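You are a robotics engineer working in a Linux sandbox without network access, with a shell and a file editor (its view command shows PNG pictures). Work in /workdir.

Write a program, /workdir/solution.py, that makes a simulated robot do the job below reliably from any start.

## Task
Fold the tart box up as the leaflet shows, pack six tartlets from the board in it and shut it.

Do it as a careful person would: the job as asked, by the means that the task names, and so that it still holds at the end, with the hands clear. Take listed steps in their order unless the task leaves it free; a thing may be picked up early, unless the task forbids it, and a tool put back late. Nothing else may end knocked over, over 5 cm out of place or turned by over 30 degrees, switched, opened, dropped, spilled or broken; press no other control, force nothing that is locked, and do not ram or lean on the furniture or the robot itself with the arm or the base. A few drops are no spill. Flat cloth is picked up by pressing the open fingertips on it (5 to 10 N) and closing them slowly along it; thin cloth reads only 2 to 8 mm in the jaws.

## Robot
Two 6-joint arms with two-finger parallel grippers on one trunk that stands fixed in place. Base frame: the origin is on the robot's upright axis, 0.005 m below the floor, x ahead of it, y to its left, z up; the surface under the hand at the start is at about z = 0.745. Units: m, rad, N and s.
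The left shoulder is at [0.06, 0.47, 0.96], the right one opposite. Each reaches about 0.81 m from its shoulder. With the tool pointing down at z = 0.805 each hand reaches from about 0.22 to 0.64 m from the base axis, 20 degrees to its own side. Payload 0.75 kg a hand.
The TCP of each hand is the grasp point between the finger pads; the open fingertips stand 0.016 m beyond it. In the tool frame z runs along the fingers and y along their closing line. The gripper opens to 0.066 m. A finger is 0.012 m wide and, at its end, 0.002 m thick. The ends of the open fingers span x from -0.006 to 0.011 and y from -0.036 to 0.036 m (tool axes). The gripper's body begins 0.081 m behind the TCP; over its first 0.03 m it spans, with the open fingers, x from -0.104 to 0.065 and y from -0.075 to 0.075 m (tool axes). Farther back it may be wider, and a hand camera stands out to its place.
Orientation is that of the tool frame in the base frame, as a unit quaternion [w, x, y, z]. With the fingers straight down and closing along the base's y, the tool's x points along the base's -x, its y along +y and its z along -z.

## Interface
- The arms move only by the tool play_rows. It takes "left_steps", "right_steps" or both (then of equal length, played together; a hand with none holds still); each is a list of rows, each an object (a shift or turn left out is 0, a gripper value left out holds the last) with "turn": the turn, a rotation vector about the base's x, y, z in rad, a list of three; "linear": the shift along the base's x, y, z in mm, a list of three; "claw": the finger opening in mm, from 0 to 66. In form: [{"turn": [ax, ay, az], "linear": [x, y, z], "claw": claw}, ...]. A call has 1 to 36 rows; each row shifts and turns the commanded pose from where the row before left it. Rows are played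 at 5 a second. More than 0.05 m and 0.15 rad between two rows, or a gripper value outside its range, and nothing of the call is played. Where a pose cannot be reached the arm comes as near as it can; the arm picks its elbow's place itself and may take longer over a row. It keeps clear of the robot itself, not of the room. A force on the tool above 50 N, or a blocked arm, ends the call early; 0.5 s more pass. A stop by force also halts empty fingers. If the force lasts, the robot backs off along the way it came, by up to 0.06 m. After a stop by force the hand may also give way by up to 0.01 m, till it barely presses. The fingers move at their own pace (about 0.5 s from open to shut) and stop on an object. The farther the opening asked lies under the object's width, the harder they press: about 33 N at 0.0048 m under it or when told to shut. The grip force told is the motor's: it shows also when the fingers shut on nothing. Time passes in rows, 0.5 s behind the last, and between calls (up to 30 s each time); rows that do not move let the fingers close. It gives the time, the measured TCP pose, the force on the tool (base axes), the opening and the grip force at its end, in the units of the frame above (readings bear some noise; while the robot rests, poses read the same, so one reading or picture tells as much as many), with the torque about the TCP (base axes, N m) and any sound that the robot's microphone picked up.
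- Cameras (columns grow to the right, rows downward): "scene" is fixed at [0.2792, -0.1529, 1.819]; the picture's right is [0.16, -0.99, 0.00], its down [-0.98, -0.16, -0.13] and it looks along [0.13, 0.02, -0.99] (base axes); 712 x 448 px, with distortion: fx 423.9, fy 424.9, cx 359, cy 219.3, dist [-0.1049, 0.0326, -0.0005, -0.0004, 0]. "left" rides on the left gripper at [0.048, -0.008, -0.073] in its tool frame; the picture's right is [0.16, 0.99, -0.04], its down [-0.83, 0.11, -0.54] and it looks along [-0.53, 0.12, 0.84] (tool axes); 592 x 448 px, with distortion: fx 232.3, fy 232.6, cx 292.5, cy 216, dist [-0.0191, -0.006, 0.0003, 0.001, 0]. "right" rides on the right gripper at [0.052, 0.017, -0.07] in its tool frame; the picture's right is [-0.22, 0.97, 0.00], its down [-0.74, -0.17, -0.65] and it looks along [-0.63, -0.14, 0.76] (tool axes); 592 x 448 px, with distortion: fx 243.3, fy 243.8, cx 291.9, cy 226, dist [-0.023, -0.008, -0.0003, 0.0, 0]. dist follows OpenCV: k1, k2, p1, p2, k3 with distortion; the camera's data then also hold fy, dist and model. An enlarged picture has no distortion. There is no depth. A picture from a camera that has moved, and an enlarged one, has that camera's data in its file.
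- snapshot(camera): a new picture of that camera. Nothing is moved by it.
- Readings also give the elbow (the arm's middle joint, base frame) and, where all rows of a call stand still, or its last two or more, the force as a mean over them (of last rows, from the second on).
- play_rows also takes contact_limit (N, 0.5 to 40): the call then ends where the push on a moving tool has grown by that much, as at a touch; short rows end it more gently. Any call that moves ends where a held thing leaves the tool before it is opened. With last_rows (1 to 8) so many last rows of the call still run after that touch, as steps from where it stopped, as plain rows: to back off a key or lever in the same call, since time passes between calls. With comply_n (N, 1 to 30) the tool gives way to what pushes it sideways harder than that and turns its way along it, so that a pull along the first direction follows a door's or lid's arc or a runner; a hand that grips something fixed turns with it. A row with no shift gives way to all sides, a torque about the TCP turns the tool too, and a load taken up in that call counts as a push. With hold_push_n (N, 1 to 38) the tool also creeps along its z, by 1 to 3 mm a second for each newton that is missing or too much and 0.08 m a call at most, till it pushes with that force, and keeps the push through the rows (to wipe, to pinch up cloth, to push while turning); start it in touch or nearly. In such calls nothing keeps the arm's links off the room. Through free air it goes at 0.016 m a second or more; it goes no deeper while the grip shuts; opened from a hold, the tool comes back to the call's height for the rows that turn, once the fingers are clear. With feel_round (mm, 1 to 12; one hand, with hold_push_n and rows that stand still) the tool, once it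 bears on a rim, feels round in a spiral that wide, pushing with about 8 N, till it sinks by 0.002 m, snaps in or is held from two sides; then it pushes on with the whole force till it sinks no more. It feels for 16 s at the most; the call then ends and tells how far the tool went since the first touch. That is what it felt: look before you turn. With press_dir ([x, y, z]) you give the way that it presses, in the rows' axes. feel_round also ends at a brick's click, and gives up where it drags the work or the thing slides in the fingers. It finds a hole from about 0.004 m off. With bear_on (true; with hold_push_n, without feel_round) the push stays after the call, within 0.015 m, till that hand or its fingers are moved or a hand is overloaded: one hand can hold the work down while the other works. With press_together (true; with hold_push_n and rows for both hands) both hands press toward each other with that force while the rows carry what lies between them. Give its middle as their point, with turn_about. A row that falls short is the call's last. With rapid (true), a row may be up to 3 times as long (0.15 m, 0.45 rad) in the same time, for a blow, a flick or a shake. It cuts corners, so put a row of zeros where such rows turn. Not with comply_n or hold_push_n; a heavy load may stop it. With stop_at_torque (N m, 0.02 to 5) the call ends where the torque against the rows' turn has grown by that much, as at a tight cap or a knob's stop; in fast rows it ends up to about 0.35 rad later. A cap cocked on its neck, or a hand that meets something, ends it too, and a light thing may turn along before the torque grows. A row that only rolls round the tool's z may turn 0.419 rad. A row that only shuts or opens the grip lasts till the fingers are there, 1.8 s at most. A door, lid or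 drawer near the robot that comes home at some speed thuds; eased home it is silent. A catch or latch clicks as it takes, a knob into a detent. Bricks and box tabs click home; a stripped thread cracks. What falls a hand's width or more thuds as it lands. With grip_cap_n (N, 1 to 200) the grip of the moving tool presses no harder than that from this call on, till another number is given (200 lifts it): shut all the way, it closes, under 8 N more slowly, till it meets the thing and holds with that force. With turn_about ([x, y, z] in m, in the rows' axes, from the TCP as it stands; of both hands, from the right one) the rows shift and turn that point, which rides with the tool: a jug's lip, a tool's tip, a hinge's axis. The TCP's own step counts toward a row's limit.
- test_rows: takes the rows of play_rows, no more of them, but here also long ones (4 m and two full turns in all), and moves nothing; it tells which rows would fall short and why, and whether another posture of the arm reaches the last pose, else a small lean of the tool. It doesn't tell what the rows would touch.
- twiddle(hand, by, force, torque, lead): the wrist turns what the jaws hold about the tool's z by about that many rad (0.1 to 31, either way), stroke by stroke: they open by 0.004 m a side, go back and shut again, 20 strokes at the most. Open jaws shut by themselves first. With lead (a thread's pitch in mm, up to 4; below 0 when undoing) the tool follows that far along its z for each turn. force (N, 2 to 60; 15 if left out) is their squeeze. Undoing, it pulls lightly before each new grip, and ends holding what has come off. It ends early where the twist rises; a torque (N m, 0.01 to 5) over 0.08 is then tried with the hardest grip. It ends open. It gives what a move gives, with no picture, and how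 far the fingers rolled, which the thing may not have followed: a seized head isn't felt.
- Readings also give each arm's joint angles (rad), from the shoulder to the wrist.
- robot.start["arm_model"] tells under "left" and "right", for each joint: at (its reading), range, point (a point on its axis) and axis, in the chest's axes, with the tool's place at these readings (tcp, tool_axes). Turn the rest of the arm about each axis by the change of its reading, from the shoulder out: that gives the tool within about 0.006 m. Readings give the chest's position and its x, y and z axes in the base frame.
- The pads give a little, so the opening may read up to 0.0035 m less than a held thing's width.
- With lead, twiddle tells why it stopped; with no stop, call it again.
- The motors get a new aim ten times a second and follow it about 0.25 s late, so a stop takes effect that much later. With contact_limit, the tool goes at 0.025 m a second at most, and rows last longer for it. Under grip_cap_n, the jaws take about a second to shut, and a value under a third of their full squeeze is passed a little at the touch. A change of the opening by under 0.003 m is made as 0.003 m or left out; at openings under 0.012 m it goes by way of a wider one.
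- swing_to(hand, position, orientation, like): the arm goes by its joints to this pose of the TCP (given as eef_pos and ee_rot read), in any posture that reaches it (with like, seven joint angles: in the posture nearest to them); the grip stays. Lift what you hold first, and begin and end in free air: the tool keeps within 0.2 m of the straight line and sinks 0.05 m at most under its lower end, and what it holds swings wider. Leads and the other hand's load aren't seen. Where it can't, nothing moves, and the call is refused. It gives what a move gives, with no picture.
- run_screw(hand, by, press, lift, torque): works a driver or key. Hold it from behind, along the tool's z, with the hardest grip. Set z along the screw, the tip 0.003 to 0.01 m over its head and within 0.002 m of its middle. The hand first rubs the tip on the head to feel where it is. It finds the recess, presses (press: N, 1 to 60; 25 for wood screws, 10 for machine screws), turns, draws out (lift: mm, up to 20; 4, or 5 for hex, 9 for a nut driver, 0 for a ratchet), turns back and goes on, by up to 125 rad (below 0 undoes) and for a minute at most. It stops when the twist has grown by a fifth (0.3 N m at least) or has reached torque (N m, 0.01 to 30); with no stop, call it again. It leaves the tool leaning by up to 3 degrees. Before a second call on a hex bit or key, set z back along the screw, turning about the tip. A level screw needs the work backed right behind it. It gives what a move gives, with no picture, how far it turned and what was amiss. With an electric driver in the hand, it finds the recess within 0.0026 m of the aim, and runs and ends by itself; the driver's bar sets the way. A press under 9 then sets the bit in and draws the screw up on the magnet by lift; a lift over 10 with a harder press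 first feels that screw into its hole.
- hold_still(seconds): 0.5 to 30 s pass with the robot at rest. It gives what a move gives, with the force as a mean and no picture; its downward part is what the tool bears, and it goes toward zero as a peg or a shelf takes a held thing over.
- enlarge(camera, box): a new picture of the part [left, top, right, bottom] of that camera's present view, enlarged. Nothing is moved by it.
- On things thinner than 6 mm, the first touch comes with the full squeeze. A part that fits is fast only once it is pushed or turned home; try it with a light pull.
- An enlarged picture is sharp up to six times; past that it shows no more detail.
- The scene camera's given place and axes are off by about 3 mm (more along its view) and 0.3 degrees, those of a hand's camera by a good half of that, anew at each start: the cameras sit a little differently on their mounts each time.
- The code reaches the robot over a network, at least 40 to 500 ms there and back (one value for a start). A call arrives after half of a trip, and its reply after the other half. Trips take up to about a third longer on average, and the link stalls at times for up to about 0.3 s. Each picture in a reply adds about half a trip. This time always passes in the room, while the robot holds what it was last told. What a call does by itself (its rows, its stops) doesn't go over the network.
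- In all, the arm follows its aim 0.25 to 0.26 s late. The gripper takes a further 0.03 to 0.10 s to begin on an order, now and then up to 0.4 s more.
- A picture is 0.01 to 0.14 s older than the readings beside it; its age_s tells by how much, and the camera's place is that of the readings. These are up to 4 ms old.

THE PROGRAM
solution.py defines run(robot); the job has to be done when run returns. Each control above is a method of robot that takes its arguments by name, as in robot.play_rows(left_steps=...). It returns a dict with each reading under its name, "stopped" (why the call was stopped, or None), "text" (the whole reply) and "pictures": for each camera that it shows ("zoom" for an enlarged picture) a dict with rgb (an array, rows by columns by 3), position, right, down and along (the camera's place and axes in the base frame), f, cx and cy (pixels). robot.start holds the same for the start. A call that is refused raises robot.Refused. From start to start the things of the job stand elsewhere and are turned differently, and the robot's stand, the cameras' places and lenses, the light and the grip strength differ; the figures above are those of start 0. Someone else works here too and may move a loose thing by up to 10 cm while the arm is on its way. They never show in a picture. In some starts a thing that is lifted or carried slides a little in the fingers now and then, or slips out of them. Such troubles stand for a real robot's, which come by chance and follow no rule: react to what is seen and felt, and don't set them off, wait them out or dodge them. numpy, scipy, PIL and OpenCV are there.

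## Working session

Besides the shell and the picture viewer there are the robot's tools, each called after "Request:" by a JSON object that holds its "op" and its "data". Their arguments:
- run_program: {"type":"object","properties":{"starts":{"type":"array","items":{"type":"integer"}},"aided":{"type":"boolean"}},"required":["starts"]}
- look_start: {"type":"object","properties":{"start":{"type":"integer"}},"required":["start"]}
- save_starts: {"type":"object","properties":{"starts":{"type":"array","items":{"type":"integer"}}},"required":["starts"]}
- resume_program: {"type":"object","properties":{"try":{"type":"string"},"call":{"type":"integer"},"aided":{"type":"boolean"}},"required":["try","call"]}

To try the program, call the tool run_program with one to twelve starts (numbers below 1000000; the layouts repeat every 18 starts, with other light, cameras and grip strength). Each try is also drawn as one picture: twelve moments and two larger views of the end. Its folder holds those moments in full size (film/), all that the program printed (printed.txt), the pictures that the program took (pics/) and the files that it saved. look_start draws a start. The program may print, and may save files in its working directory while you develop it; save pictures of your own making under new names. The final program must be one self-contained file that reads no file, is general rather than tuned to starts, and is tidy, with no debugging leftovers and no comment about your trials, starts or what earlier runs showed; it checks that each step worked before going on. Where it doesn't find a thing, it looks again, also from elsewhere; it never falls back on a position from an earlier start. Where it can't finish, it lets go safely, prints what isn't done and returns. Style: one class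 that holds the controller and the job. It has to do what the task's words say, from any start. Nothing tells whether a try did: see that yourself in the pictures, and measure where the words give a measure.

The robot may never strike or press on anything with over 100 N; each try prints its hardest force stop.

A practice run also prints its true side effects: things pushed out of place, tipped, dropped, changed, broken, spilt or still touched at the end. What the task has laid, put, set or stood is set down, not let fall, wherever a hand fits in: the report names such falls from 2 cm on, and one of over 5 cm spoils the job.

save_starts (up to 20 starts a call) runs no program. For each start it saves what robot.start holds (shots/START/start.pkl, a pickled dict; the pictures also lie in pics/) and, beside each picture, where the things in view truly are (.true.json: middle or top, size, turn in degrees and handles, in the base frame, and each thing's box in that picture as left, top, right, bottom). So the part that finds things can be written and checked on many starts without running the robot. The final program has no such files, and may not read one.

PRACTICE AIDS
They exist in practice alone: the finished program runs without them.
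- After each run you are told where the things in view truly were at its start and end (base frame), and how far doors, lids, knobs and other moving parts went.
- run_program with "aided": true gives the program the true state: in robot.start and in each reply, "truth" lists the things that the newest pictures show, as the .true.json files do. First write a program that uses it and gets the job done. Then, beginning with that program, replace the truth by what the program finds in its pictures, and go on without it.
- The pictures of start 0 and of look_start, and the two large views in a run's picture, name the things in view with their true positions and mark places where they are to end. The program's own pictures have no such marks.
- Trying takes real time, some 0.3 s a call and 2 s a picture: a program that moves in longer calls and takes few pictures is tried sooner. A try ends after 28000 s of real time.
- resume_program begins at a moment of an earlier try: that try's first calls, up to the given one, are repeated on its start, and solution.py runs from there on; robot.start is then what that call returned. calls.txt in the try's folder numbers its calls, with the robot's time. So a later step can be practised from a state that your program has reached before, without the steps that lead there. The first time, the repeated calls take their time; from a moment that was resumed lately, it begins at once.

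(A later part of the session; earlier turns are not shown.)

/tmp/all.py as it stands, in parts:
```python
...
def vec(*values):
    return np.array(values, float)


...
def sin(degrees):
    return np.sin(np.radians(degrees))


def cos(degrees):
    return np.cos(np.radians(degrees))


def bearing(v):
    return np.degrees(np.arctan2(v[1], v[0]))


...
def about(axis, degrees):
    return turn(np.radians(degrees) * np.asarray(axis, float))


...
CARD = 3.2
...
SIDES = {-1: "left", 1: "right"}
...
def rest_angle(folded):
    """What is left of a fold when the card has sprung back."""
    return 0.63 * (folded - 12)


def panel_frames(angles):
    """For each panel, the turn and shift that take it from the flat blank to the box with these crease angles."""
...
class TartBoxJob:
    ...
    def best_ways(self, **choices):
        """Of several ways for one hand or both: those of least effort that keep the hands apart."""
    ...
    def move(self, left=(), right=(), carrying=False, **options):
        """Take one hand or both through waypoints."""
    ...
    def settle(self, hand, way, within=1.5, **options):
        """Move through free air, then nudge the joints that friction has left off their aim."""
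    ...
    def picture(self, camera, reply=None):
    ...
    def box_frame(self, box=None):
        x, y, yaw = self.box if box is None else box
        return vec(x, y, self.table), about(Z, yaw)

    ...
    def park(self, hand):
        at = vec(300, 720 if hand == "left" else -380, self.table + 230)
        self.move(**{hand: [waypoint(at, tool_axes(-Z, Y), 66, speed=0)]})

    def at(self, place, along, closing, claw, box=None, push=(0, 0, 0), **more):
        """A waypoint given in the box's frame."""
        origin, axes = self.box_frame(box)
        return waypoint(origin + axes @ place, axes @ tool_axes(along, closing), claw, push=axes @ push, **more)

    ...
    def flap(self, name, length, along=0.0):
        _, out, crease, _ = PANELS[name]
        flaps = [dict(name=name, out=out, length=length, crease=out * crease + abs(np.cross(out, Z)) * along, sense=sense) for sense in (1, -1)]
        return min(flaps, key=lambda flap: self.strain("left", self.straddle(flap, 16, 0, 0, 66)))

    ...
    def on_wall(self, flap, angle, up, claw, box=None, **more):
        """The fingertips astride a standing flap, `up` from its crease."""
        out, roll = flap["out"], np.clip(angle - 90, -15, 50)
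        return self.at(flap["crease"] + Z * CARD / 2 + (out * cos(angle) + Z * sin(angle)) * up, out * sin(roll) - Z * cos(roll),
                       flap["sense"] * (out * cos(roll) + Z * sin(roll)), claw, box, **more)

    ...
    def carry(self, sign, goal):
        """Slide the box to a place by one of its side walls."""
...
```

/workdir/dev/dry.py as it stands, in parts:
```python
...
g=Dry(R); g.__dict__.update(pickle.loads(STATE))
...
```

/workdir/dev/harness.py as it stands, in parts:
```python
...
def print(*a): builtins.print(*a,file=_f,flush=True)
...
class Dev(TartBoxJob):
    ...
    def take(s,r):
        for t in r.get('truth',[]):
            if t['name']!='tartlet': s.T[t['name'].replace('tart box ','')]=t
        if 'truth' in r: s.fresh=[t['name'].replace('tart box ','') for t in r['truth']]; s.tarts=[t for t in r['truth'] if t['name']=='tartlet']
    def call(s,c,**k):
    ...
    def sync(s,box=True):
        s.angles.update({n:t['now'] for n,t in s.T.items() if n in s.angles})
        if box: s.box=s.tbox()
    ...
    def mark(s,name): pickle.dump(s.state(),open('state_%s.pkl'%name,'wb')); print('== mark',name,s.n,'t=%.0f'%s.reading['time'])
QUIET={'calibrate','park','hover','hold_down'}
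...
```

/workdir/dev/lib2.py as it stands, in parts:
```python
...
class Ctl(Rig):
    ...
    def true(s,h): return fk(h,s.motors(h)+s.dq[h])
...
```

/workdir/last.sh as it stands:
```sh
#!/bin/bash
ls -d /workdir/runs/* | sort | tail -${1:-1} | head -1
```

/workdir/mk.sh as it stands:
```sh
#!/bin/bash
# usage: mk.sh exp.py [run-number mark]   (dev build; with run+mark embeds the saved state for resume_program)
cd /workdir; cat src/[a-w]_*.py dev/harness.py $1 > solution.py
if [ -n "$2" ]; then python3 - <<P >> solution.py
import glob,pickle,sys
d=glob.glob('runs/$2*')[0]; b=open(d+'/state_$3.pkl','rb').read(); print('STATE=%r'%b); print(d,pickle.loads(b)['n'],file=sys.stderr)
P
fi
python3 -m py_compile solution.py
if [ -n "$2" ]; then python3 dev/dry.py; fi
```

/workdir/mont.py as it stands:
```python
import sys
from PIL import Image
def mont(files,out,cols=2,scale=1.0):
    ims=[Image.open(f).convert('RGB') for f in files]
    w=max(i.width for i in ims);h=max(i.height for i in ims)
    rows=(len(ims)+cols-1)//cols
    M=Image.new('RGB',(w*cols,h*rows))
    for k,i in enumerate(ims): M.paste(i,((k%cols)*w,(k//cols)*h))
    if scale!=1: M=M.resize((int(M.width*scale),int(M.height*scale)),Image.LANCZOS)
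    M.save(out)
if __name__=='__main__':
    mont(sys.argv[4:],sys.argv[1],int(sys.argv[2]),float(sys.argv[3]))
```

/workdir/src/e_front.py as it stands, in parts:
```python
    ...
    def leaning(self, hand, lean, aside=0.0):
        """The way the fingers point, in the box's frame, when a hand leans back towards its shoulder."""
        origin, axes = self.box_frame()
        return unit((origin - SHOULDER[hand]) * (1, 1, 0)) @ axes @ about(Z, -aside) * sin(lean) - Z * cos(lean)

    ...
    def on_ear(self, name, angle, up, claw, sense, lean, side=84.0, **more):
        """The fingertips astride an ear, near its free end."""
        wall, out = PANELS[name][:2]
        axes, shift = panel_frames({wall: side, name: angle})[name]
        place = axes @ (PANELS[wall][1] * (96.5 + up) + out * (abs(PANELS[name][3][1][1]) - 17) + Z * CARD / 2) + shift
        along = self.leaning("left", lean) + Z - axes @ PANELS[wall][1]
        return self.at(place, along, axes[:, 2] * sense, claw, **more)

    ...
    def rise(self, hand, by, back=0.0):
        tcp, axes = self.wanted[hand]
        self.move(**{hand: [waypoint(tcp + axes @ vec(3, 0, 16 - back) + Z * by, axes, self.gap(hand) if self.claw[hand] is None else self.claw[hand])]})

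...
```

Request:
{"op": "resume_program", "data": {"try": "051_start12", "call": 141, "aided": true}}

```text
start 12: the program ran to its end; ended at 375 s after 13 calls; force stops 0; side effects: none; picture: runs/053_start12/film.png
truly, at the start (base frame, m): tart box middle [0.401, 0.203, 0.748], turned 17.0 degrees; tartlet middle [0.444, -0.282, 0.769], turned -179.0 degrees; tart box inside top [0.4, 0.205, 0.75], turned 17.0 degrees; tartlet middle [0.501, -0.198, 0.769], turned -59.0 degrees; tartlet middle [0.411, -0.204, 0.769], turned -67.0 degrees; tartlet middle [0.58, -0.148, 0.769], turned 57.0 degrees; tartlet middle [0.498, -0.091, 0.769], turned -15.0 degrees; tartlet middle [0.424, -0.144, 0.769], turned 8.0 degrees; tart box left front ear middle [0.319, 0.06, 0.748], turned to -0.0 degrees (shut 90.0, open 0.0); board middle [0.479, -0.18, 0.753], turned -45.0 degrees; tart box left side middle [0.286, 0.168, 0.748], turned to 0.0 degrees (shut 90.0, open 0.0); tart box front wall middle [0.433, 0.098, 0.748], turned to -0.0 degrees (shut 90.0, open 0.0); tart box wall top middle [0.441, 0.072, 0.748], turned to -0.0 degrees (shut 90.0, open 0.0); tart box inner wall middle [0.449, 0.047, 0.748], turned to 0.0 degrees (shut 90.0, open 0.0); tart box left back ear middle [0.254, 0.272, 0.748], turned to 0.0 degrees (shut 90.0, open 0.0); tart box right front ear middle [0.549, 0.131, 0.748], turned to -0.0 degrees (shut 90.0, open 0.0)
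truly, at the end (base frame, m): tart box middle [0.388, 0.268, 0.748], turned 4.0 degrees; tartlet middle [0.444, -0.282, 0.769], turned -179.0 degrees; tart box inside top [0.388, 0.27, 0.75], turned 4.0 degrees; tartlet middle [0.501, -0.198, 0.769], turned -59.0 degrees; tartlet middle [0.411, -0.204, 0.769], turned -67.0 degrees; tartlet middle [0.58, -0.148, 0.769], turned 57.0 degrees; tartlet middle [0.498, -0.091, 0.769], turned -15.0 degrees; tartlet middle [0.424, -0.144, 0.769], turned 8.0 degrees; tart box inner wall middle [0.395, 0.172, 0.805], turned to 35.7 degrees (shut 90.0, open 0.0); tart box wall top middle [0.396, 0.153, 0.788], turned to 56.3 degrees (shut 90.0, open 0.0); tart box front wall middle [0.395, 0.167, 0.766], turned to 50.5 degrees (shut 90.0, open 0.0); tart box right side middle [0.49, 0.275, 0.771], turned to 77.7 degrees (shut 90.0, open 0.0); tart box left front ear middle [0.321, 0.177, 0.778], turned to 82.5 degrees (shut 90.0, open 0.0); tart box left side middle [0.287, 0.261, 0.771], turned to 76.4 degrees (shut 90.0, open 0.0); tart box right back ear middle [0.485, 0.385, 0.77], turned to -6.5 degrees (shut 90.0, open 0.0); tart box back wall middle [0.381, 0.378, 0.748], turned to 0.0 degrees (shut 90.0, open 0.0)
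truly, parts that move: tart box left front ear turns from 90 (shut) to 0 (open) degrees: -0 at the start, -0 to 89.6 on the way, 82.5 at the end; tart box left side turns from 90 (shut) to 0 (open) degrees: 0 at the start, 0 to 90.1 on the way, 76.4 at the end; tart box front wall turns from 90 (shut) to 0 (open) degrees: -0 at the start, -0 to 89.2 on the way, 50.5 at the end; tart box wall top turns from 90 (shut) to 0 (open) degrees: -0 at the start, -0 to 97.2 on the way, 56.3 at the end; tart box inner wall turns from 90 (shut) to 0 (open) degrees: 0 at the start, 0 to 64.2 on the way, 35.7 at the end; tart box left back ear turns from 90 (shut) to 0 (open) degrees: 0 at the start, -3.3 to 0 on the way, -3.3 at the end; tart box right front ear turns from 90 (shut) to 0 (open) degrees: -0 at the start, -0 to -0 on the way, -0 at the end; tart box back wall turns from 90 (shut) to 0 (open) degrees: 0 at the start, 0 to 0 on the way, 0 at the end
```

```bash
cd /workdir && cat $(./last.sh)/out.txt
```

```text
142 lock_front_wall: L(53.5 -49.0 58.6)(53.5 -100.6 59.0) F(0 -0 4) g49.6/0 box=(0 0 0) ls=90 iw=6 rs=92
143 lock_front_wall: L(50.8 -47.8 44.5)(50.3 -99.7 44.2) F(1 -1 10) g49.9/0 
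144 lock_front_wall: L(50.8 -48.2 43.9)(50.5 -97.6 43.5) F(-4 5 19) g47.4/2 wt=94 iw=7
145 lock_front_wall: L(51.1 -48.5 43.4)(50.9 -90.8 42.9) F(-6 4 29) g40.3/3 
146 lock_front_wall: L(51.3 -49.0 42.7)(51.2 -89.3 42.4) F(-7 4 33) g38.4/33 iw=8
147 lock_front_wall: L(51.5 -50.5 42.6)(51.5 -89.6 42.2) F(-15 14 32) g37.1/28 fw=88 iw=9
148 lock_front_wall: L(55.4 -70.0 26.9)(55.4 -89.6 26.9) F(-4 5 11) g17.6/5 fw=89 wt=97 iw=61 rs=90
149 lock_front_wall: L(55.6 -70.4 26.5)(55.5 -89.0 26.5) F(-7 8 13) g16.6/33 iw=62
== mark S2 149 t=365
150 rise: R(-72.0 -86.1 97.2) F(5 9 -5) g27.8/0 box=(-3 -7 1) wt=96 iw=63
152 exp: L(54.6 -83.8 21.7) F(-1 1 4) g30.4/0 box=(-3 -9 1) ls=89 fw=88 wt=92 iw=56 rs=89
153 rise: L(50.5 -84.3 99.8) F(0 -1 -4) g29.1/0 box=(-3 -6 1) lfe=82 ls=76 fw=50 wt=56 iw=36 rs=78
== mark front 153 t=375
== mark end 154 t=375
```

```bash
cd /workdir && python3 - <<'E'
import json
T=json.load(open('shots/12/pics/000_scene.true.json')); T=T if isinstance(T,list) else T['things']
for t in T:
    if any(k in t['name'] for k in ('wall','inside')) or t['name']=='tart box': print({k:v for k,v in t.items() if k not in('box','pixels')})
E
ls runs/053*/film runs/053*/pics; ls pics | head; grep -i -n "sound\|click" runs/053*/printed.txt runs/053*/calls.txt | head
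```

```text
{'name': 'tart box', 'centre': [0.401, 0.203, 0.748], 'size': [0.193, 0.173, 0.003], 'yaw': 17.0, 'tilt': 0, 'foot_top_z': [0.747, 0.75]}
{'name': 'tart box inside', 'top': [0.4, 0.205, 0.75], 'size': [0.166, 0.136], 'yaw': 17.0}
{'name': 'tart box front wall', 'centre': [0.433, 0.098, 0.748], 'moves': 'turns', 'axis': [-0.96, -0.3, 0.0], 'pivot': [0.426, 0.12, 0.748], 'now': -0.0, 'shut_open': [90.0, 0.0]}
{'name': 'tart box wall top', 'centre': [0.441, 0.072, 0.748], 'moves': 'turns', 'axis': [-0.96, -0.3, 0.0], 'pivot': [0.44, 0.075, 0.748], 'now': -0.0, 'shut_open': [90.0, 0.0]}
{'name': 'tart box inner wall', 'centre': [0.449, 0.047, 0.748], 'handles': [[0.454, 0.032, 0.748]], 'moves': 'turns', 'axis': [-0.96, -0.3, 0.0], 'pivot': [0.442, 0.069, 0.748], 'now': 0.0, 'shut_open': [90.0, 0.0]}
runs/053_start12/film:
00_348s.png
01_348s.png
02_348s.png
03_367s.png
04_367s.png
05_367s.png
06_367s.png
07_367s.png
08_367s.png
09_375s.png
10_375s.png
11_375s.png

runs/053_start12/pics:
196_left.json
196_left.png
```

View /workdir/runs/053_start12/film.png

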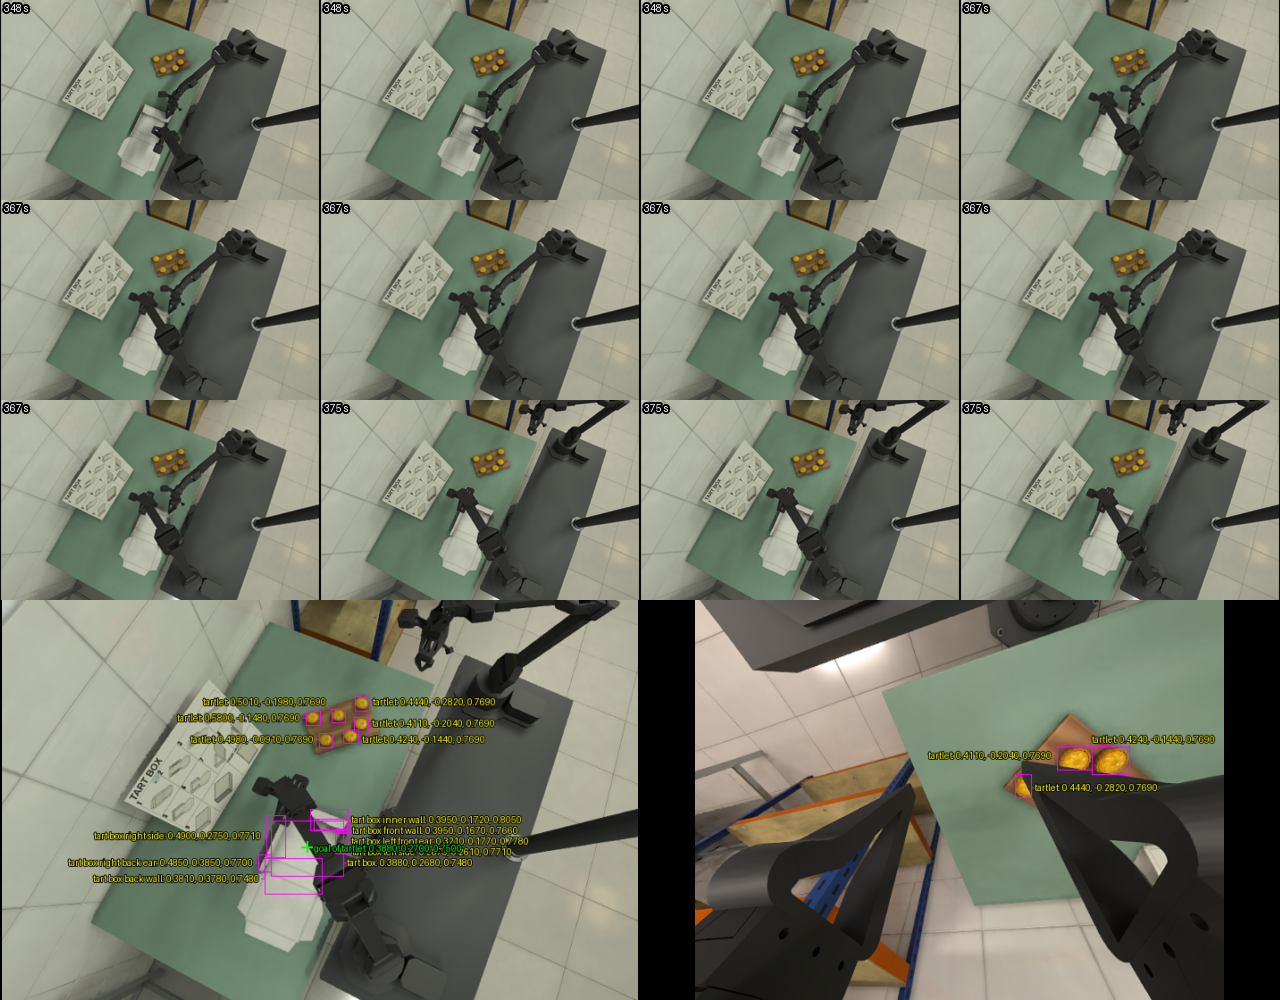

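```bash
cd /workdir && cat > dev/x5.py <<'E'
def exp(g):
    g.sync(); g.rise('right',20,30); g.rise('right',40,30); g.picture('right'); g.sync()
    tcp,ax=g.wanted['left']; sense=np.sign(ax[1,1]); al=ax[:,2]@g.box_frame()[1]
    P=lambda z,gap,claw=None,**k: g.at(vec(55,-89,z),al,Y*sense,gap if claw is None else claw,finger=-sense,gap=gap,speed=4,**k)
    g.move([P(26,20),P(20,23),P(14,26),P(10,27)]); g.move([P(10,24,0)]*4); g.picture('right'); g.move([P(12,16,0)]*4);g.move([P(16,12,0)]*4); g.picture('right'); g.picture('left'); g.mark('S3')
E
./mk.sh dev/x5.py 053 S2 | tail -2
```

```text
dry okruns/053_start12 149
```

Request:
{"op": "resume_program", "data": {"try": "053_start12", "call": 149, "aided": true}}

```text
start 12: the program ran to its end; ended at 377 s after 10 calls; force stops 0; side effects: tart box front is still touched; tart box inner is still touched; picture: runs/054_start12/film.png
truly, at the start (base frame, m): tart box middle [0.401, 0.203, 0.748], turned 17.0 degrees; tartlet middle [0.444, -0.282, 0.769], turned -179.0 degrees; tart box inside top [0.4, 0.205, 0.75], turned 17.0 degrees; tartlet middle [0.501, -0.198, 0.769], turned -59.0 degrees; tartlet middle [0.411, -0.204, 0.769], turned -67.0 degrees; tartlet middle [0.58, -0.148, 0.769], turned 57.0 degrees; tartlet middle [0.498, -0.091, 0.769], turned -15.0 degrees; tartlet middle [0.424, -0.144, 0.769], turned 8.0 degrees; tart box left front ear middle [0.319, 0.06, 0.748], turned to -0.0 degrees (shut 90.0, open 0.0); board middle [0.479, -0.18, 0.753], turned -45.0 degrees; tart box left side middle [0.286, 0.168, 0.748], turned to 0.0 degrees (shut 90.0, open 0.0); tart box front wall middle [0.433, 0.098, 0.748], turned to -0.0 degrees (shut 90.0, open 0.0);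 tart box wall top middle [0.441, 0.072, 0.748], turned to -0.0 degrees (shut 90.0, open 0.0); tart box inner wall middle [0.449, 0.047, 0.748], turned to 0.0 degrees (shut 90.0, open 0.0); tart box left back ear middle [0.254, 0.272, 0.748], turned to 0.0 degrees (shut 90.0, open 0.0); tart box right front ear middle [0.549, 0.131, 0.748], turned to -0.0 degrees (shut 90.0, open 0.0)
truly, at the end (base frame, m): tart box middle [0.387, 0.268, 0.751], turned 4.0 degrees; tartlet middle [0.444, -0.282, 0.769], turned -179.0 degrees; tart box inside top [0.386, 0.27, 0.752], turned 4.0 degrees; tartlet middle [0.501, -0.198, 0.769], turned -59.0 degrees; tartlet middle [0.411, -0.204, 0.769], turned -67.0 degrees; tartlet middle [0.58, -0.148, 0.769], turned 57.0 degrees; tartlet middle [0.498, -0.091, 0.769], turned -15.0 degrees; tartlet middle [0.424, -0.144, 0.769], turned 8.0 degrees; tart box inner wall middle [0.391, 0.188, 0.778], turned to 109.0 degrees (shut 90.0, open 0.0); tart box front wall middle [0.392, 0.182, 0.775], turned to 89.9 degrees (shut 90.0, open 0.0); tart box wall top middle [0.391, 0.185, 0.8], turned to 71.1 degrees (shut 90.0, open 0.0); tart box right side middle [0.483, 0.274, 0.775], turned to 88.4 degrees (shut 90.0, open 0.0); tart box left side middle [0.289, 0.262, 0.774], turned to 88.4 degrees (shut 90.0, open 0.0); tart box right back ear middle [0.48, 0.384, 0.773], turned to -6.5 degrees (shut 90.0, open 0.0); tart box back wall middle [0.38, 0.378, 0.749], turned to 0.2 degrees (shut 90.0, open 0.0); tart box left back ear middle [0.281, 0.372, 0.772], turned to -3.3 degrees (shut 90.0, open 0.0)
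truly, parts that move: tart box left front ear turns from 90 (shut) to 0 (open) degrees: -0 at the start, -0 to 89.8 on the way, 89.8 at the end; tart box left side turns from 90 (shut) to 0 (open) degrees: 0 at the start, 0 to 90.1 on the way, 88.4 at the end; tart box front wall turns from 90 (shut) to 0 (open) degrees: -0 at the start, -0 to 89.9 on the way, 89.9 at the end; tart box wall top turns from 90 (shut) to 0 (open) degrees: -0 at the start, -0 to 97.2 on the way, 71.1 at the end; tart box inner wall turns from 90 (shut) to 0 (open) degrees: 0 at the start, 0 to 109.3 on the way, 109 at the end; tart box left back ear turns from 90 (shut) to 0 (open) degrees: 0 at the start, -3.3 to 0 on the way, -3.3 at the end; tart box right front ear turns from 90 (shut) to 0 (open) degrees: -0 at the start, -0 to -0 on the way, -0 at the end; tart box back wall turns from 90 (shut) to 0 (open) degrees: 0 at the start, 0 to 0.4 on the way, 0.2 at the end
```

```bash
cd /workdir && cat $(./last.sh)/out.txt; python3 mont.py /tmp/m.png 2 1 $(./last.sh)/pics/*.png
```

```text
150 rise: R(-71.9 -85.9 97.2) F(5 8 -5) g27.8/0 box=(-3 -7 1) wt=96 iw=63
151 rise: R(-75.3 -110.4 154.7) F(5 9 -3) g27.8/0 
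153 exp: L(54.6 -90.5 12.8)(54.7 -61.9 12.5) F(-0 -1 6) g26.6/3 box=(-1 -1 0) iw=60
154 exp: L(54.4 -88.1 12.1)(54.5 -65.9 12.0) F(-5 3 5) g20.2/28 box=(-1 1 0) ls=89 wt=88 iw=74 rs=89
156 exp: L(54.0 -88.2 12.2)(54.1 -69.9 12.2) F(-4 3 4) g16.3/24 box=(-1 1 -1) ls=88 wt=78 iw=91 rs=88
157 exp: L(53.9 -87.2 16.1)(53.9 -76.9 16.1) F(1 -1 -3) g8.3/24 box=(-1 1 0)tilt1 fw=90 wt=71 iw=109
== mark S3 159 t=377
== mark end 159 t=377
```

View /tmp/m.png

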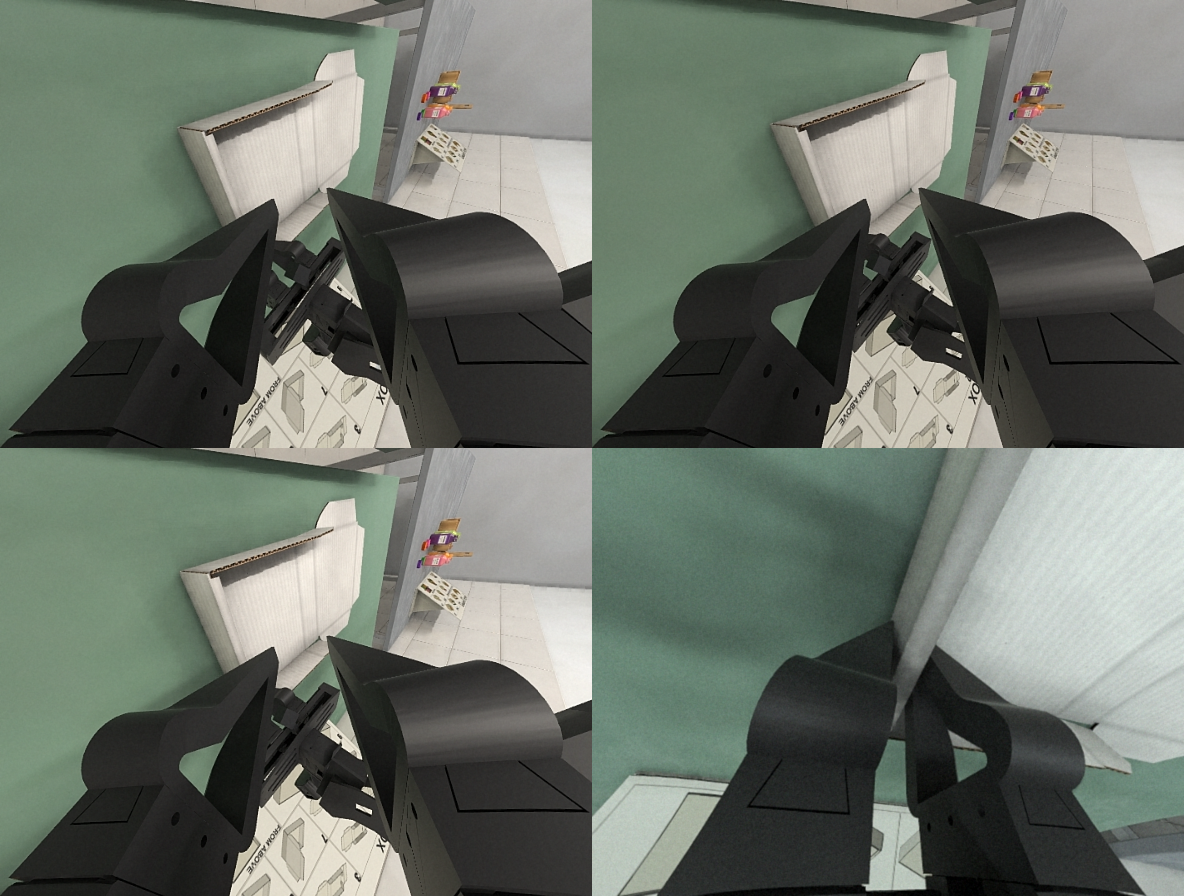

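```bash
cd /workdir && cat > dev/x5.py <<'E'
def exp(g):
    g.sync()
    tcp,ax=g.wanted['left']; sense=np.sign(ax[1,1]); al=ax[:,2]@g.box_frame()[1]
    P=lambda z,claw,**k: g.at(vec(55,-83,z),al,Y*sense,claw,speed=4,**k)
    g.move([P(12,0),P(10,0,push=-10*Z)]); g.move([P(8,0,push=-18*Z)])
    hold = g.best_ways(right=[[g.at(vec(-68, -80, height), g.leaning("right", lean, aside), Y, 0, push=-Z * push, speed=speed)
                                      for height, push, speed in ((90, 0, 0), (60, 0, 20), (52, 0, 5), (51, 8, 5), (50, 16, 5), (50, 26, 5))]
                                     for lean in (30, 35,40,45) for aside in (-15, 0, 15, 30)])
    g.settle('right',hold[:2])
    for p in hold[2:]: g.move(right=[p])
    g.move(right=hold[:1]); g.park('right')
    g.move([P(12,c) for c in (0,14,20,30,30)]); g.rise('left',80); g.picture('left'); g.mark('front')
E
./mk.sh dev/x5.py 054 S3 | tail -2
```

```text
dry okruns/054_start12 159
```

Request:
{"op": "resume_program", "data": {"try": "054_start12", "call": 159, "aided": true}}

```text
start 12: the program ran to its end; ended at 397 s after 14 calls; force stops 0; side effects: none; picture: runs/055_start12/film.png
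truly, at the start (base frame, m): tart box middle [0.401, 0.203, 0.748], turned 17.0 degrees; tartlet middle [0.444, -0.282, 0.769], turned -179.0 degrees; tart box inside top [0.4, 0.205, 0.75], turned 17.0 degrees; tartlet middle [0.501, -0.198, 0.769], turned -59.0 degrees; tartlet middle [0.411, -0.204, 0.769], turned -67.0 degrees; tartlet middle [0.58, -0.148, 0.769], turned 57.0 degrees; tartlet middle [0.498, -0.091, 0.769], turned -15.0 degrees; tartlet middle [0.424, -0.144, 0.769], turned 8.0 degrees; tart box left front ear middle [0.319, 0.06, 0.748], turned to -0.0 degrees (shut 90.0, open 0.0); board middle [0.479, -0.18, 0.753], turned -45.0 degrees; tart box left side middle [0.286, 0.168, 0.748], turned to 0.0 degrees (shut 90.0, open 0.0); tart box front wall middle [0.433, 0.098, 0.748], turned to -0.0 degrees (shut 90.0, open 0.0); tart box wall top middle [0.441, 0.072, 0.748], turned to -0.0 degrees (shut 90.0, open 0.0); tart box inner wall middle [0.449, 0.047, 0.748], turned to 0.0 degrees (shut 90.0, open 0.0); tart box left back ear middle [0.254, 0.272, 0.748], turned to 0.0 degrees (shut 90.0, open 0.0); tart box right front ear middle [0.549, 0.131, 0.748], turned to -0.0 degrees (shut 90.0, open 0.0)
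truly, at the end (base frame, m): tart box middle [0.382, 0.269, 0.748], turned 4.0 degrees; tartlet middle [0.444, -0.282, 0.769], turned -179.0 degrees; tart box inside top [0.382, 0.271, 0.75], turned 4.0 degrees; tartlet middle [0.501, -0.198, 0.769], turned -59.0 degrees; tartlet middle [0.411, -0.204, 0.769], turned -67.0 degrees; tartlet middle [0.58, -0.148, 0.769], turned 57.0 degrees; tartlet middle [0.498, -0.091, 0.769], turned -15.0 degrees; tartlet middle [0.424, -0.144, 0.769], turned 8.0 degrees; tart box wall top middle [0.387, 0.186, 0.795], turned to 86.0 degrees (shut 90.0, open 0.0); tart box inner wall middle [0.387, 0.19, 0.772], turned to 93.1 degrees (shut 90.0, open 0.0); tart box front wall middle [0.387, 0.183, 0.772], turned to 89.4 degrees (shut 90.0, open 0.0); tart box right side middle [0.478, 0.275, 0.772], turned to 89.1 degrees (shut 90.0, open 0.0); tart box left side middle [0.285, 0.263, 0.772], turned to 89.1 degrees (shut 90.0, open 0.0); tart box right back ear middle [0.474, 0.385, 0.772], turned to -6.5 degrees (shut 90.0, open 0.0); tart box back wall middle [0.375, 0.379, 0.748], turned to -0.0 degrees (shut 90.0, open 0.0); tart box left back ear middle [0.277, 0.373, 0.772], turned to -3.3 degrees (shut 90.0, open 0.0)
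truly, parts that move: tart box left front ear turns from 90 (shut) to 0 (open) degrees: -0 at the start, -0 to 90 on the way, 89.6 at the end; tart box left side turns from 90 (shut) to 0 (open) degrees: 0 at the start, 0 to 90.1 on the way, 89.1 at the end; tart box front wall turns from 90 (shut) to 0 (open) degrees: -0 at the start, -0 to 90.3 on the way, 89.4 at the end; tart box wall top turns from 90 (shut) to 0 (open) degrees: -0 at the start, -0 to 96.8 on the way, 86 at the end; tart box inner wall turns from 90 (shut) to 0 (open) degrees: 0 at the start, 0 to 109.3 on the way, 93.1 at the end; tart box left back ear turns from 90 (shut) to 0 (open) degrees: 0 at the start, -3.3 to 0 on the way, -3.3 at the end; tart box right front ear turns from 90 (shut) to 0 (open) degrees: -0 at the start, -0 to -0 on the way, -0 at the end; tart box right side turns from 90 (shut) to 0 (open) degrees: 90.4 at the start, 88.3 to 90.4 on the way, 89.1 at the end
```

```bash
cd /workdir && cat $(./last.sh)/out.txt
```

```text
160 exp: L(53.2 -83.5 12.0) F(-3 3 16) g8.3/24 box=(-2 0 0) wt=72 iw=108
161 exp: L(53.3 -83.6 11.6) F(-2 1 24) g8.3/24 wt=74 iw=107
162 exp: R(-70.6 -78.7 59.1) F(-0 -0 2) g0.0/25 ls=89 wt=79 iw=101 rs=89
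  !! ['heard: click, click']
163 exp: R(-69.7 -79.3 60.6) F(-4 -9 -1) g0.0/26 wt=80 iw=100
164 exp: R(-67.7 -79.7 59.4) F(6 13 -3) g0.0/26 
165 exp: R(-68.7 -79.2 54.6) F(1 2 4) g0.0/26 
166 exp: R(-69.0 -78.6 54.2) F(1 2 14) g0.0/26 
167 exp: R(-69.2 -78.4 54.0) F(0 1 21) g0.0/25 wt=83 iw=98
168 exp: R(-69.5 -78.6 53.8) F(-1 -2 30) g0.0/25 wt=85 iw=96
169 exp: R(-68.5 -80.0 87.1) F(1 2 -3) g0.0/25 wt=87 iw=94
171 exp: L(50.2 -81.9 12.5) F(7 -4 -4) g30.4/0 box=(-5 1 0) fw=89 wt=86 iw=93
172 rise: L(51.7 -83.9 91.8) F(2 -1 -4) g30.4/0 
== mark front 173 t=397
== mark end 173 t=397
```

```bash
cd /workdir
cat > src/f_rear.py <<'E'

    def astride(self, name, angles, place, along, sense, claw, **more):
        """The fingertips on both faces of a panel. The place and the way they point are given as on the flat blank."""
        axes, shift = panel_frames(angles)[name]
        return self.at(axes @ vec(*place, CARD / 2) + shift, axes @ along, axes[:, 2] * sense, claw, **more)

    def hold_box(self):
        """The right hand takes the near side wall by its front end."""
        def grip(sense, lean):
            return [self.astride("left side", {"left side": 89}, (-96.5 - up, -38), X * cos(lean) + Y * sin(lean), sense, claw, push=-Z * press, speed=speed)
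                    for up, claw, press, speed in ((95, 30, 0, 0), (30, 30, 0, 20), *[(30, 0, 0, 5)] * 4, (30, 0, 12, 5))]

        way = self.best_ways(right=[grip(sense, lean) for sense in (1, -1) for lean in (10, 20, 30, 40)])
        self.press("right", way)
        return way

    def fold_back_ear(self, sign, far=158):
        name = f"{SIDES[sign]} back ear"
        angle, rest = self.angles[name], rest_angle(far)
        steps = [(angle, 85, 30), (angle, 31, 30)] + [(angle, 31, 0)] * 4
        steps += [(a, 31, 0) for a in np.r_[np.linspace(angle, far, 12), far, np.linspace(far, rest, 8)]]
        steps += [(rest, 31, claw) for claw in (0, 8, 14, 24, 24)] + [(rest, 85, 24)]
        way = self.best_ways(left=[[self.on_ear(name, a, up, claw, sense, lean, 89) for a, up, claw in steps] for sense in (1, -1) for lean in (0, 6, 12)])
        self.settle("left", [dict(way[0], speed=0), way[1]], within=2.5, grip_cap_n=200)
        self.move(way[2:19])
        self.move(way[19:])

    def raise_lid(self, hold):
        def sweep(sense, lean):
            steps = [(290, 70), (272, 8), (238, 10)] + [(234 * cos(a), 234 * sin(a)) for a in (*range(10, 91, 10), 93, *range(90, 39, -10))]
            steps += [(280 * cos(38), 280 * sin(38))]
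            return [self.at(vec(20, 86.5 + s, z), -Y * sin(lean) - Z * cos(lean), Y * sense, 30, finger=sense, speed=12) for s, z in steps]

        origin, axes = self.box_frame()
        pivot, tilt = origin - axes @ Y * 88, about(axes @ X, 6)
        self.move(right=[hold[-2], dict(hold[-2], tcp=pivot + tilt @ (hold[-2]["tcp"] - pivot), axes=tilt @ hold[-2]["axes"])])
        way = self.best_ways(left=[sweep(sense, lean) for sense in (1, -1) for lean in (35, 40)])
        self.settle("left", [dict(way[0], speed=0), way[1]], within=3)
        self.move(way[2:3])
        self.move(right=hold[-2:])
        self.move(way[3:7])
        self.move(way[7:13])
        self.move(way[13:])

    def fold_wing(self, sign, far=150):
        name, back, lid = f"{SIDES[sign]} lid wing", self.angles["back wall"], self.angles["lid"]
        rest = rest_angle(far)

        def twist(sense, cone):
            along = -X * sign * sin(cone) - Y * cos(cone)
            steps = [(0, 50, 50), (0, 0, 50)] + [(0, 0, 0)] * 4 + [(a, 0, 0) for a in np.r_[np.linspace(0, far, 12), far, np.linspace(far, rest, 8)]]
            steps += [(rest, 0, claw) for claw in (0, 8, 14, 24, 24)] + [(rest, 80, 24)]
            return [self.astride(name, {"back wall": back, "lid": lid, name: a}, vec(sign * 117, 262) - along[:2] * off, along, sense, claw)
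                    for a, off, claw in steps]

        way = self.best_ways(left=[twist(sense, cone) for sense in (1, -1) for cone in (20, 30)])
        self.settle("left", [dict(way[0], speed=0), way[1]], within=2.5, grip_cap_n=200)
        self.move(way[2:7])
        self.move(way[7:13])
        self.move(way[13:19])
        self.picture("left")
        self.move(way[19:])
E
cat > dev/x5.py <<'E'
QUIET|={'press','carry','rise'}
def exp(g):
    g.sync(); f=g.flap('left side',47.2); g.move([g.on_wall(f,89,90,24,speed=0)]); g.carry(-1,vec(400,195,0)); g.rise('left',80); g.move([g.at(vec(0,150,120),-Z,Y,30,speed=0)]); g.picture('scene'); g.sync()
    hold=g.hold=g.hold_box(); g.sync()
    for sg in (-1,1): g.fold_back_ear(sg); g.sync()
    g.mark('be'); g.raise_lid(hold); g.picture('left'); g.angles['back wall']=50; g.sync(); g.mark('lid')
    g.fold_wing(1); g.sync(); g.mark('w1'); g.fold_wing(-1); g.mark('w2')
E
./mk.sh dev/x5.py 055 front
```

```text
fold_back_ear:867 room -10 []
fold_back_ear:868 room -10 []
dry okruns/055_start12 173
```

```bash
cd /workdir && sed -i 's/(-96.5 - up, -38)/(-96.5 - up, -53)/; s/(30, 30, 0, 20), \*\[(30, 0, 0, 5)\] \* 4, (30, 0, 12, 5)/(33, 30, 0, 20), *[(33, 0, 0, 5)] * 4, (33, 0, 12, 5)/; s/for lean in (10, 20, 30, 40)\])/for lean in (35,)])/' src/f_rear.py && ./mk.sh dev/x5.py 055 front
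```

```text
fold_back_ear:867 room -15 []
fold_back_ear:868 room -15 []
dry okruns/055_start12 173
```

Request:
{"op": "resume_program", "data": {"try": "055_start12", "call": 173, "aided": true}}

```text
start 12: the program ran to its end; ended at 488 s after 32 calls; force stops 0; side effects: tart box left side is still touched; picture: runs/056_start12/film.png
truly, at the start (base frame, m): tart box middle [0.401, 0.203, 0.748], turned 17.0 degrees; tartlet middle [0.444, -0.282, 0.769], turned -179.0 degrees; tart box inside top [0.4, 0.205, 0.75], turned 17.0 degrees; tartlet middle [0.501, -0.198, 0.769], turned -59.0 degrees; tartlet middle [0.411, -0.204, 0.769], turned -67.0 degrees; tartlet middle [0.58, -0.148, 0.769], turned 57.0 degrees; tartlet middle [0.498, -0.091, 0.769], turned -15.0 degrees; tartlet middle [0.424, -0.144, 0.769], turned 8.0 degrees; tart box left front ear middle [0.319, 0.06, 0.748], turned to -0.0 degrees (shut 90.0, open 0.0); board middle [0.479, -0.18, 0.753], turned -45.0 degrees; tart box left side middle [0.286, 0.168, 0.748], turned to 0.0 degrees (shut 90.0, open 0.0); tart box front wall middle [0.433, 0.098, 0.748], turned to -0.0 degrees (shut 90.0, open 0.0); tart box wall top middle [0.441, 0.072, 0.748], turned to -0.0 degrees (shut 90.0, open 0.0); tart box inner wall middle [0.449, 0.047, 0.748], turned to 0.0 degrees (shut 90.0, open 0.0); tart box left back ear middle [0.254, 0.272, 0.748], turned to 0.0 degrees (shut 90.0, open 0.0); tart box right front ear middle [0.549, 0.131, 0.748], turned to -0.0 degrees (shut 90.0, open 0.0)
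truly, at the end (base frame, m): tart box middle [0.402, 0.204, 0.748], turned 0.0 degrees; tartlet middle [0.444, -0.282, 0.769], turned -179.0 degrees; tart box inside top [0.402, 0.205, 0.75], turned 0.0 degrees; tartlet middle [0.501, -0.198, 0.769], turned -59.0 degrees; tartlet middle [0.411, -0.204, 0.769], turned -67.0 degrees; tartlet middle [0.58, -0.148, 0.769], turned 57.0 degrees; tartlet middle [0.498, -0.091, 0.769], turned -15.0 degrees; tartlet middle [0.424, -0.144, 0.769], turned 8.0 degrees; tart box left side middle [0.305, 0.204, 0.772], turned to 88.9 degrees (shut 90.0, open 0.0); tart box lid flap middle [0.403, 0.489, 0.863], turned to 1.4 degrees (shut 90.0, open 0.0); tart box wall top middle [0.401, 0.12, 0.796], turned to 86.0 degrees (shut 90.0, open 0.0); tart box inner wall middle [0.401, 0.124, 0.773], turned to 93.1 degrees (shut 90.0, open 0.0); tart box front wall middle [0.401, 0.117, 0.772], turned to 89.4 degrees (shut 90.0, open 0.0); tart box left back ear middle [0.332, 0.29, 0.772], turned to 83.7 degrees (shut 90.0, open 0.0); tart box lid middle [0.403, 0.402, 0.812], turned to 1.4 degrees (shut 90.0, open 0.0); tart box right front ear middle [0.469, 0.12, 0.772], turned to 89.6 degrees (shut 90.0, open 0.0)
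truly, parts that move: tart box left front ear turns from 90 (shut) to 0 (open) degrees: -0 at the start, -0 to -0 on the way, -0 at the end; tart box left side turns from 90 (shut) to 0 (open) degrees: 0 at the start, 0 to 89.3 on the way, 88.9 at the end; tart box front wall turns from 90 (shut) to 0 (open) degrees: -0 at the start, -0 to 90.3 on the way, 89.4 at the end; tart box wall top turns from 90 (shut) to 0 (open) degrees: -0 at the start, -0 to 87 on the way, 86 at the end; tart box inner wall turns from 90 (shut) to 0 (open) degrees: 0 at the start, 0 to 109.1 on the way, 93.1 at the end; tart box left back ear turns from 90 (shut) to 0 (open) degrees: 0 at the start, -3.3 to 158 on the way, 83.7 at the end; tart box right front ear turns from 90 (shut) to 0 (open) degrees: -0 at the start, -0 to 89.6 on the way, 89.6 at the end; tart box right side turns from 90 (shut) to 0 (open) degrees: 88.4 at the start, 88.4 to 89.5 on the way, 89.5 at the end
```

```bash
cd /workdir && cat $(./last.sh)/out.txt
```

```text
174 exp: L(-99.7 -0.2 92.7) F(3 -3 -2) g24.3/0 box=(0 0 0)
182 exp: L(-0.5 150.7 122.3) F(0 -0 -4) g29.8/0 box=(2 6 0)
189 fold_back_ear: L(-101.1 122.0 32.7) F(1 1 2) g29.8/0 box=(0 0 0)
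191 fold_back_ear: L(-83.2 47.5 31.9) F(5 -4 -6) g1.9/33 box=(-1 0 1) lbe=158
192 fold_back_ear: L(-60.1 82.7 88.5) F(0 1 -4) g24.0/0 box=(-1 -1 0) lbe=84
193 fold_back_ear: L(103.4 122.2 31.8) F(0 -0 2) g29.8/0 box=(0 0 0)
194 fold_back_ear: L(99.8 120.7 32.0) F(-2 0 -1) g29.8/0 
196 fold_back_ear: L(83.8 50.3 33.6) F(-5 4 3) g1.9/33 rbe=158
197 fold_back_ear: L(61.3 83.9 90.0) F(1 0 -4) g23.7/0 rs=90 rbe=83
== mark be 197 t=465
198 raise_lid: R(-97.2 -53.8 37.8) F(4 11 -4) g1.9/33 box=(0 1 1)tilt6 bw=-2
199 raise_lid: L(19.0 357.5 7.7)(18.9 331.4 25.9) F(1 1 3) g29.8/0 l=-2
200 raise_lid: L(20.7 325.4 12.3)(20.5 299.3 30.4) F(5 3 -3) g29.8/0 box=(0 0 1)tilt6
201 raise_lid: R(-95.5 -51.8 34.4) F(1 -2 18) g1.9/34 box=(3 -2 0) l=3
202 raise_lid: L(18.5 265.7 152.7)(18.3 239.5 170.7) F(1 1 -4) g29.8/0 lf=2 l=14
203 raise_lid: L(20.4 75.0 232.6)(20.3 48.9 250.7) F(-5 3 -1) g29.8/0 box=(3 -1 0) lbe=89
204 raise_lid: L(19.4 307.2 172.5)(19.7 281.3 190.9) F(-5 -3 0) g29.8/0 lbe=84 lf=1 l=1
== mark lid 205 t=488
TROUBLE the left arm can't reach there ['run', 'exp', 'fold_wing', 'settle', 'move', 'move', 'path']
== mark end 205 t=488
```

```bash
cd /workdir
python3 - <<'E'
s=open('dev/harness.py').read()
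s=s.replace("        if 'truth' in r: s.fresh","""        N={t['name']:t for t in r.get('truth',[])}
        if 'tart box lid' in N and 'tart box' in N and 'tart box back wall' not in N:
            b=N['tart box']; d=(np.array(N['tart box lid']['pivot'])-b['centre'])*1000@about(Z,b['yaw']); s.T['back wall']=dict(now=bearing((d[1]-86.5,d[2]-b['tilt']*1.5))-b['tilt'])
        if 'truth' in r: s.fresh""")
open('dev/harness.py','w').write(s)
s=open('src/f_rear.py').read()
a=s.index('        def twist(sense, cone)'); b=s.index('        way = self.best_ways(left=[twist')
s=s[:a]+'''        def twist(sense, cone):
            along = -X * sign * sin(cone) - Y * cos(cone)
            steps = [(back, 0, 50, 50), (back, 0, 0, 50)] + [(back, 0, 0, 0)] * 4 + [(b, 0, 0, 0) for b in np.linspace(back, 60, 5)]
            steps += [(60, a, 0, 0) for a in np.r_[np.linspace(0, far, 12), far]]
            steps += [(b, a, 0, 0) for b, a in np.linspace((60, far), (back, rest), 8)]
            steps += [(back, rest, 0, claw) for claw in (0, 8, 14, 24, 24)] + [(back, rest, 80, 24)]
            return [self.astride(name, {"back wall": b, "lid": lid, name: a}, vec(sign * 117, 262) - along[:2] * off, along, sense, claw)
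                    for b, a, off, claw in steps]

'''+s[b:]
s=s.replace('''        self.move(way[2:7])
        self.move(way[7:13])
        self.move(way[13:19])
        self.picture("left")
        self.move(way[19:])''','''        self.move(way[2:7])
        self.move(way[7:11])
        self.move(way[11:18])
        self.move(way[18:24])
        self.picture("left")
        self.move(way[24:])''')
open('src/f_rear.py','w').write(s)
E
cat > dev/x5.py <<'E'
def exp(g):
    g.angles['back wall']=30; g.sync()
    g.fold_wing(1); g.sync(); g.mark('w1'); g.fold_wing(-1); g.mark('w2')
E
./mk.sh dev/x5.py 056 lid
```

```text
dry okruns/056_start12 205
```

Request:
{"op": "resume_program", "data": {"try": "056_start12", "call": 205, "aided": true}}

```text
start 12: the program ran to its end; ended at 535 s after 14 calls; force stops 0; side effects: tart box left side is still touched; picture: runs/057_start12/film.png
truly, at the start (base frame, m): tart box middle [0.401, 0.203, 0.748], turned 17.0 degrees; tartlet middle [0.444, -0.282, 0.769], turned -179.0 degrees; tart box inside top [0.4, 0.205, 0.75], turned 17.0 degrees; tartlet middle [0.501, -0.198, 0.769], turned -59.0 degrees; tartlet middle [0.411, -0.204, 0.769], turned -67.0 degrees; tartlet middle [0.58, -0.148, 0.769], turned 57.0 degrees; tartlet middle [0.498, -0.091, 0.769], turned -15.0 degrees; tartlet middle [0.424, -0.144, 0.769], turned 8.0 degrees; tart box left front ear middle [0.319, 0.06, 0.748], turned to -0.0 degrees (shut 90.0, open 0.0); board middle [0.479, -0.18, 0.753], turned -45.0 degrees; tart box left side middle [0.286, 0.168, 0.748], turned to 0.0 degrees (shut 90.0, open 0.0); tart box front wall middle [0.433, 0.098, 0.748], turned to -0.0 degrees (shut 90.0, open 0.0);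 tart box wall top middle [0.441, 0.072, 0.748], turned to -0.0 degrees (shut 90.0, open 0.0); tart box inner wall middle [0.449, 0.047, 0.748], turned to 0.0 degrees (shut 90.0, open 0.0); tart box left back ear middle [0.254, 0.272, 0.748], turned to 0.0 degrees (shut 90.0, open 0.0); tart box right front ear middle [0.549, 0.131, 0.748], turned to -0.0 degrees (shut 90.0, open 0.0)
truly, at the end (base frame, m): tart box middle [0.402, 0.204, 0.748], turned -1.0 degrees; tartlet middle [0.444, -0.282, 0.769], turned -179.0 degrees; tart box inside top [0.402, 0.205, 0.75], turned -1.0 degrees; tartlet middle [0.501, -0.198, 0.769], turned -59.0 degrees; tartlet middle [0.411, -0.204, 0.769], turned -67.0 degrees; tartlet middle [0.58, -0.148, 0.769], turned 57.0 degrees; tartlet middle [0.498, -0.091, 0.769], turned -15.0 degrees; tartlet middle [0.424, -0.144, 0.769], turned 8.0 degrees; tart box left front ear middle [0.333, 0.121, 0.772], turned to 89.6 degrees (shut 90.0, open 0.0); tart box left side middle [0.305, 0.205, 0.772], turned to 88.9 degrees (shut 90.0, open 0.0); tart box wall top middle [0.401, 0.12, 0.796], turned to 86.0 degrees (shut 90.0, open 0.0); tart box inner wall middle [0.401, 0.124, 0.773], turned to 93.1 degrees (shut 90.0, open 0.0); tart box front wall middle [0.401, 0.117, 0.772], turned to 89.4 degrees (shut 90.0, open 0.0); tart box lid flap middle [0.405, 0.491, 0.858], turned to -4.1 degrees (shut 90.0, open 0.0); tart box left lid wing middle [0.307, 0.398, 0.828], turned to 75.1 degrees (shut 90.0, open 0.0); tart box left back ear middle [0.332, 0.291, 0.772], turned to 83.7 degrees (shut 90.0, open 0.0)
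truly, parts that move: tart box left front ear turns from 90 (shut) to 0 (open) degrees: -0 at the start, -0 to 89.6 on the way, 89.6 at the end; tart box left side turns from 90 (shut) to 0 (open) degrees: 0 at the start, 0 to 89.8 on the way, 88.9 at the end; tart box front wall turns from 90 (shut) to 0 (open) degrees: -0 at the start, -0 to 89.4 on the way, 89.4 at the end; tart box wall top turns from 90 (shut) to 0 (open) degrees: -0 at the start, -0 to 86 on the way, 86 at the end; tart box inner wall turns from 90 (shut) to 0 (open) degrees: 0 at the start, 0 to 93.1 on the way, 93.1 at the end; tart box left back ear turns from 90 (shut) to 0 (open) degrees: 0 at the start, -3.3 to 158 on the way, 83.7 at the end; tart box right front ear turns from 90 (shut) to 0 (open) degrees: -0 at the start, -0 to 89.6 on the way, 89.6 at the end; tart box right side turns from 90 (shut) to 0 (open) degrees: 89.1 at the start, 88.9 to 89.5 on the way, 88.9 at the end
```

```bash
cd /workdir && cat $(./last.sh)/out.txt; python3 mont.py /tmp/m.png 3 0.8 runs/056*/pics/*left.png $(./last.sh)/pics/*.png
```

```text
206 fold_wing: L(116.3 239.0 90.6) F(9 4 -4) g49.6/0 box=(0 0 0) rfe=90 bw=29
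207 fold_wing: L(115.7 238.0 90.9) F(-2 0 -1) g1.9/32 bw=30
208 fold_wing: L(116.9 172.1 154.6) F(4 1 -3) g1.9/33 box=(-0 -1 -1) lbe=87 bw=57 l=5
209 fold_wing: L(97.7 152.1 168.5) F(8 0 -0) g1.9/33 box=(1 -1 -1)tilt1 bw=55 rlw=79
210 fold_wing: L(75.8 168.0 164.2) F(6 -1 -1) g2.2/33 box=(2 -3 -2)tilt3 ls=90 bw=48 lf=-12 l=4 rlw=142
212 fold_wing: L(94.2 279.0 173.9) F(0 0 -5) g23.7/0 box=(0 0 -1)tilt1 bw=28 rs=89 lf=-1 l=1 rlw=76
== mark w1 212 t=511
213 fold_wing: L(-117.3 240.6 85.1) F(-0 1 3) g49.9/0 box=(0 0 0)tilt1
214 fold_wing: L(-117.4 239.4 85.0) F(0 1 1) g1.9/33 
215 fold_wing: L(-118.6 169.7 154.8) F(2 1 -7) g1.9/33 box=(-1 1 1) ls=89 bw=60 rbe=87 l=3 llw=-1
216 fold_wing: L(-98.9 149.6 165.4) F(-6 0 -6) g1.9/33 bw=58 l=4 llw=80
217 fold_wing: L(-76.0 165.6 159.0) F(-8 2 -3) g3.2/33 bw=61 lf=-16 l=-3 llw=141
219 fold_wing: L(-94.8 281.5 170.9) F(-1 -1 -4) g23.7/0 box=(0 0 0) lbe=84 bw=30 lf=-4 l=-1 llw=75
== mark w2 219 t=534
== mark end 219 t=534
```

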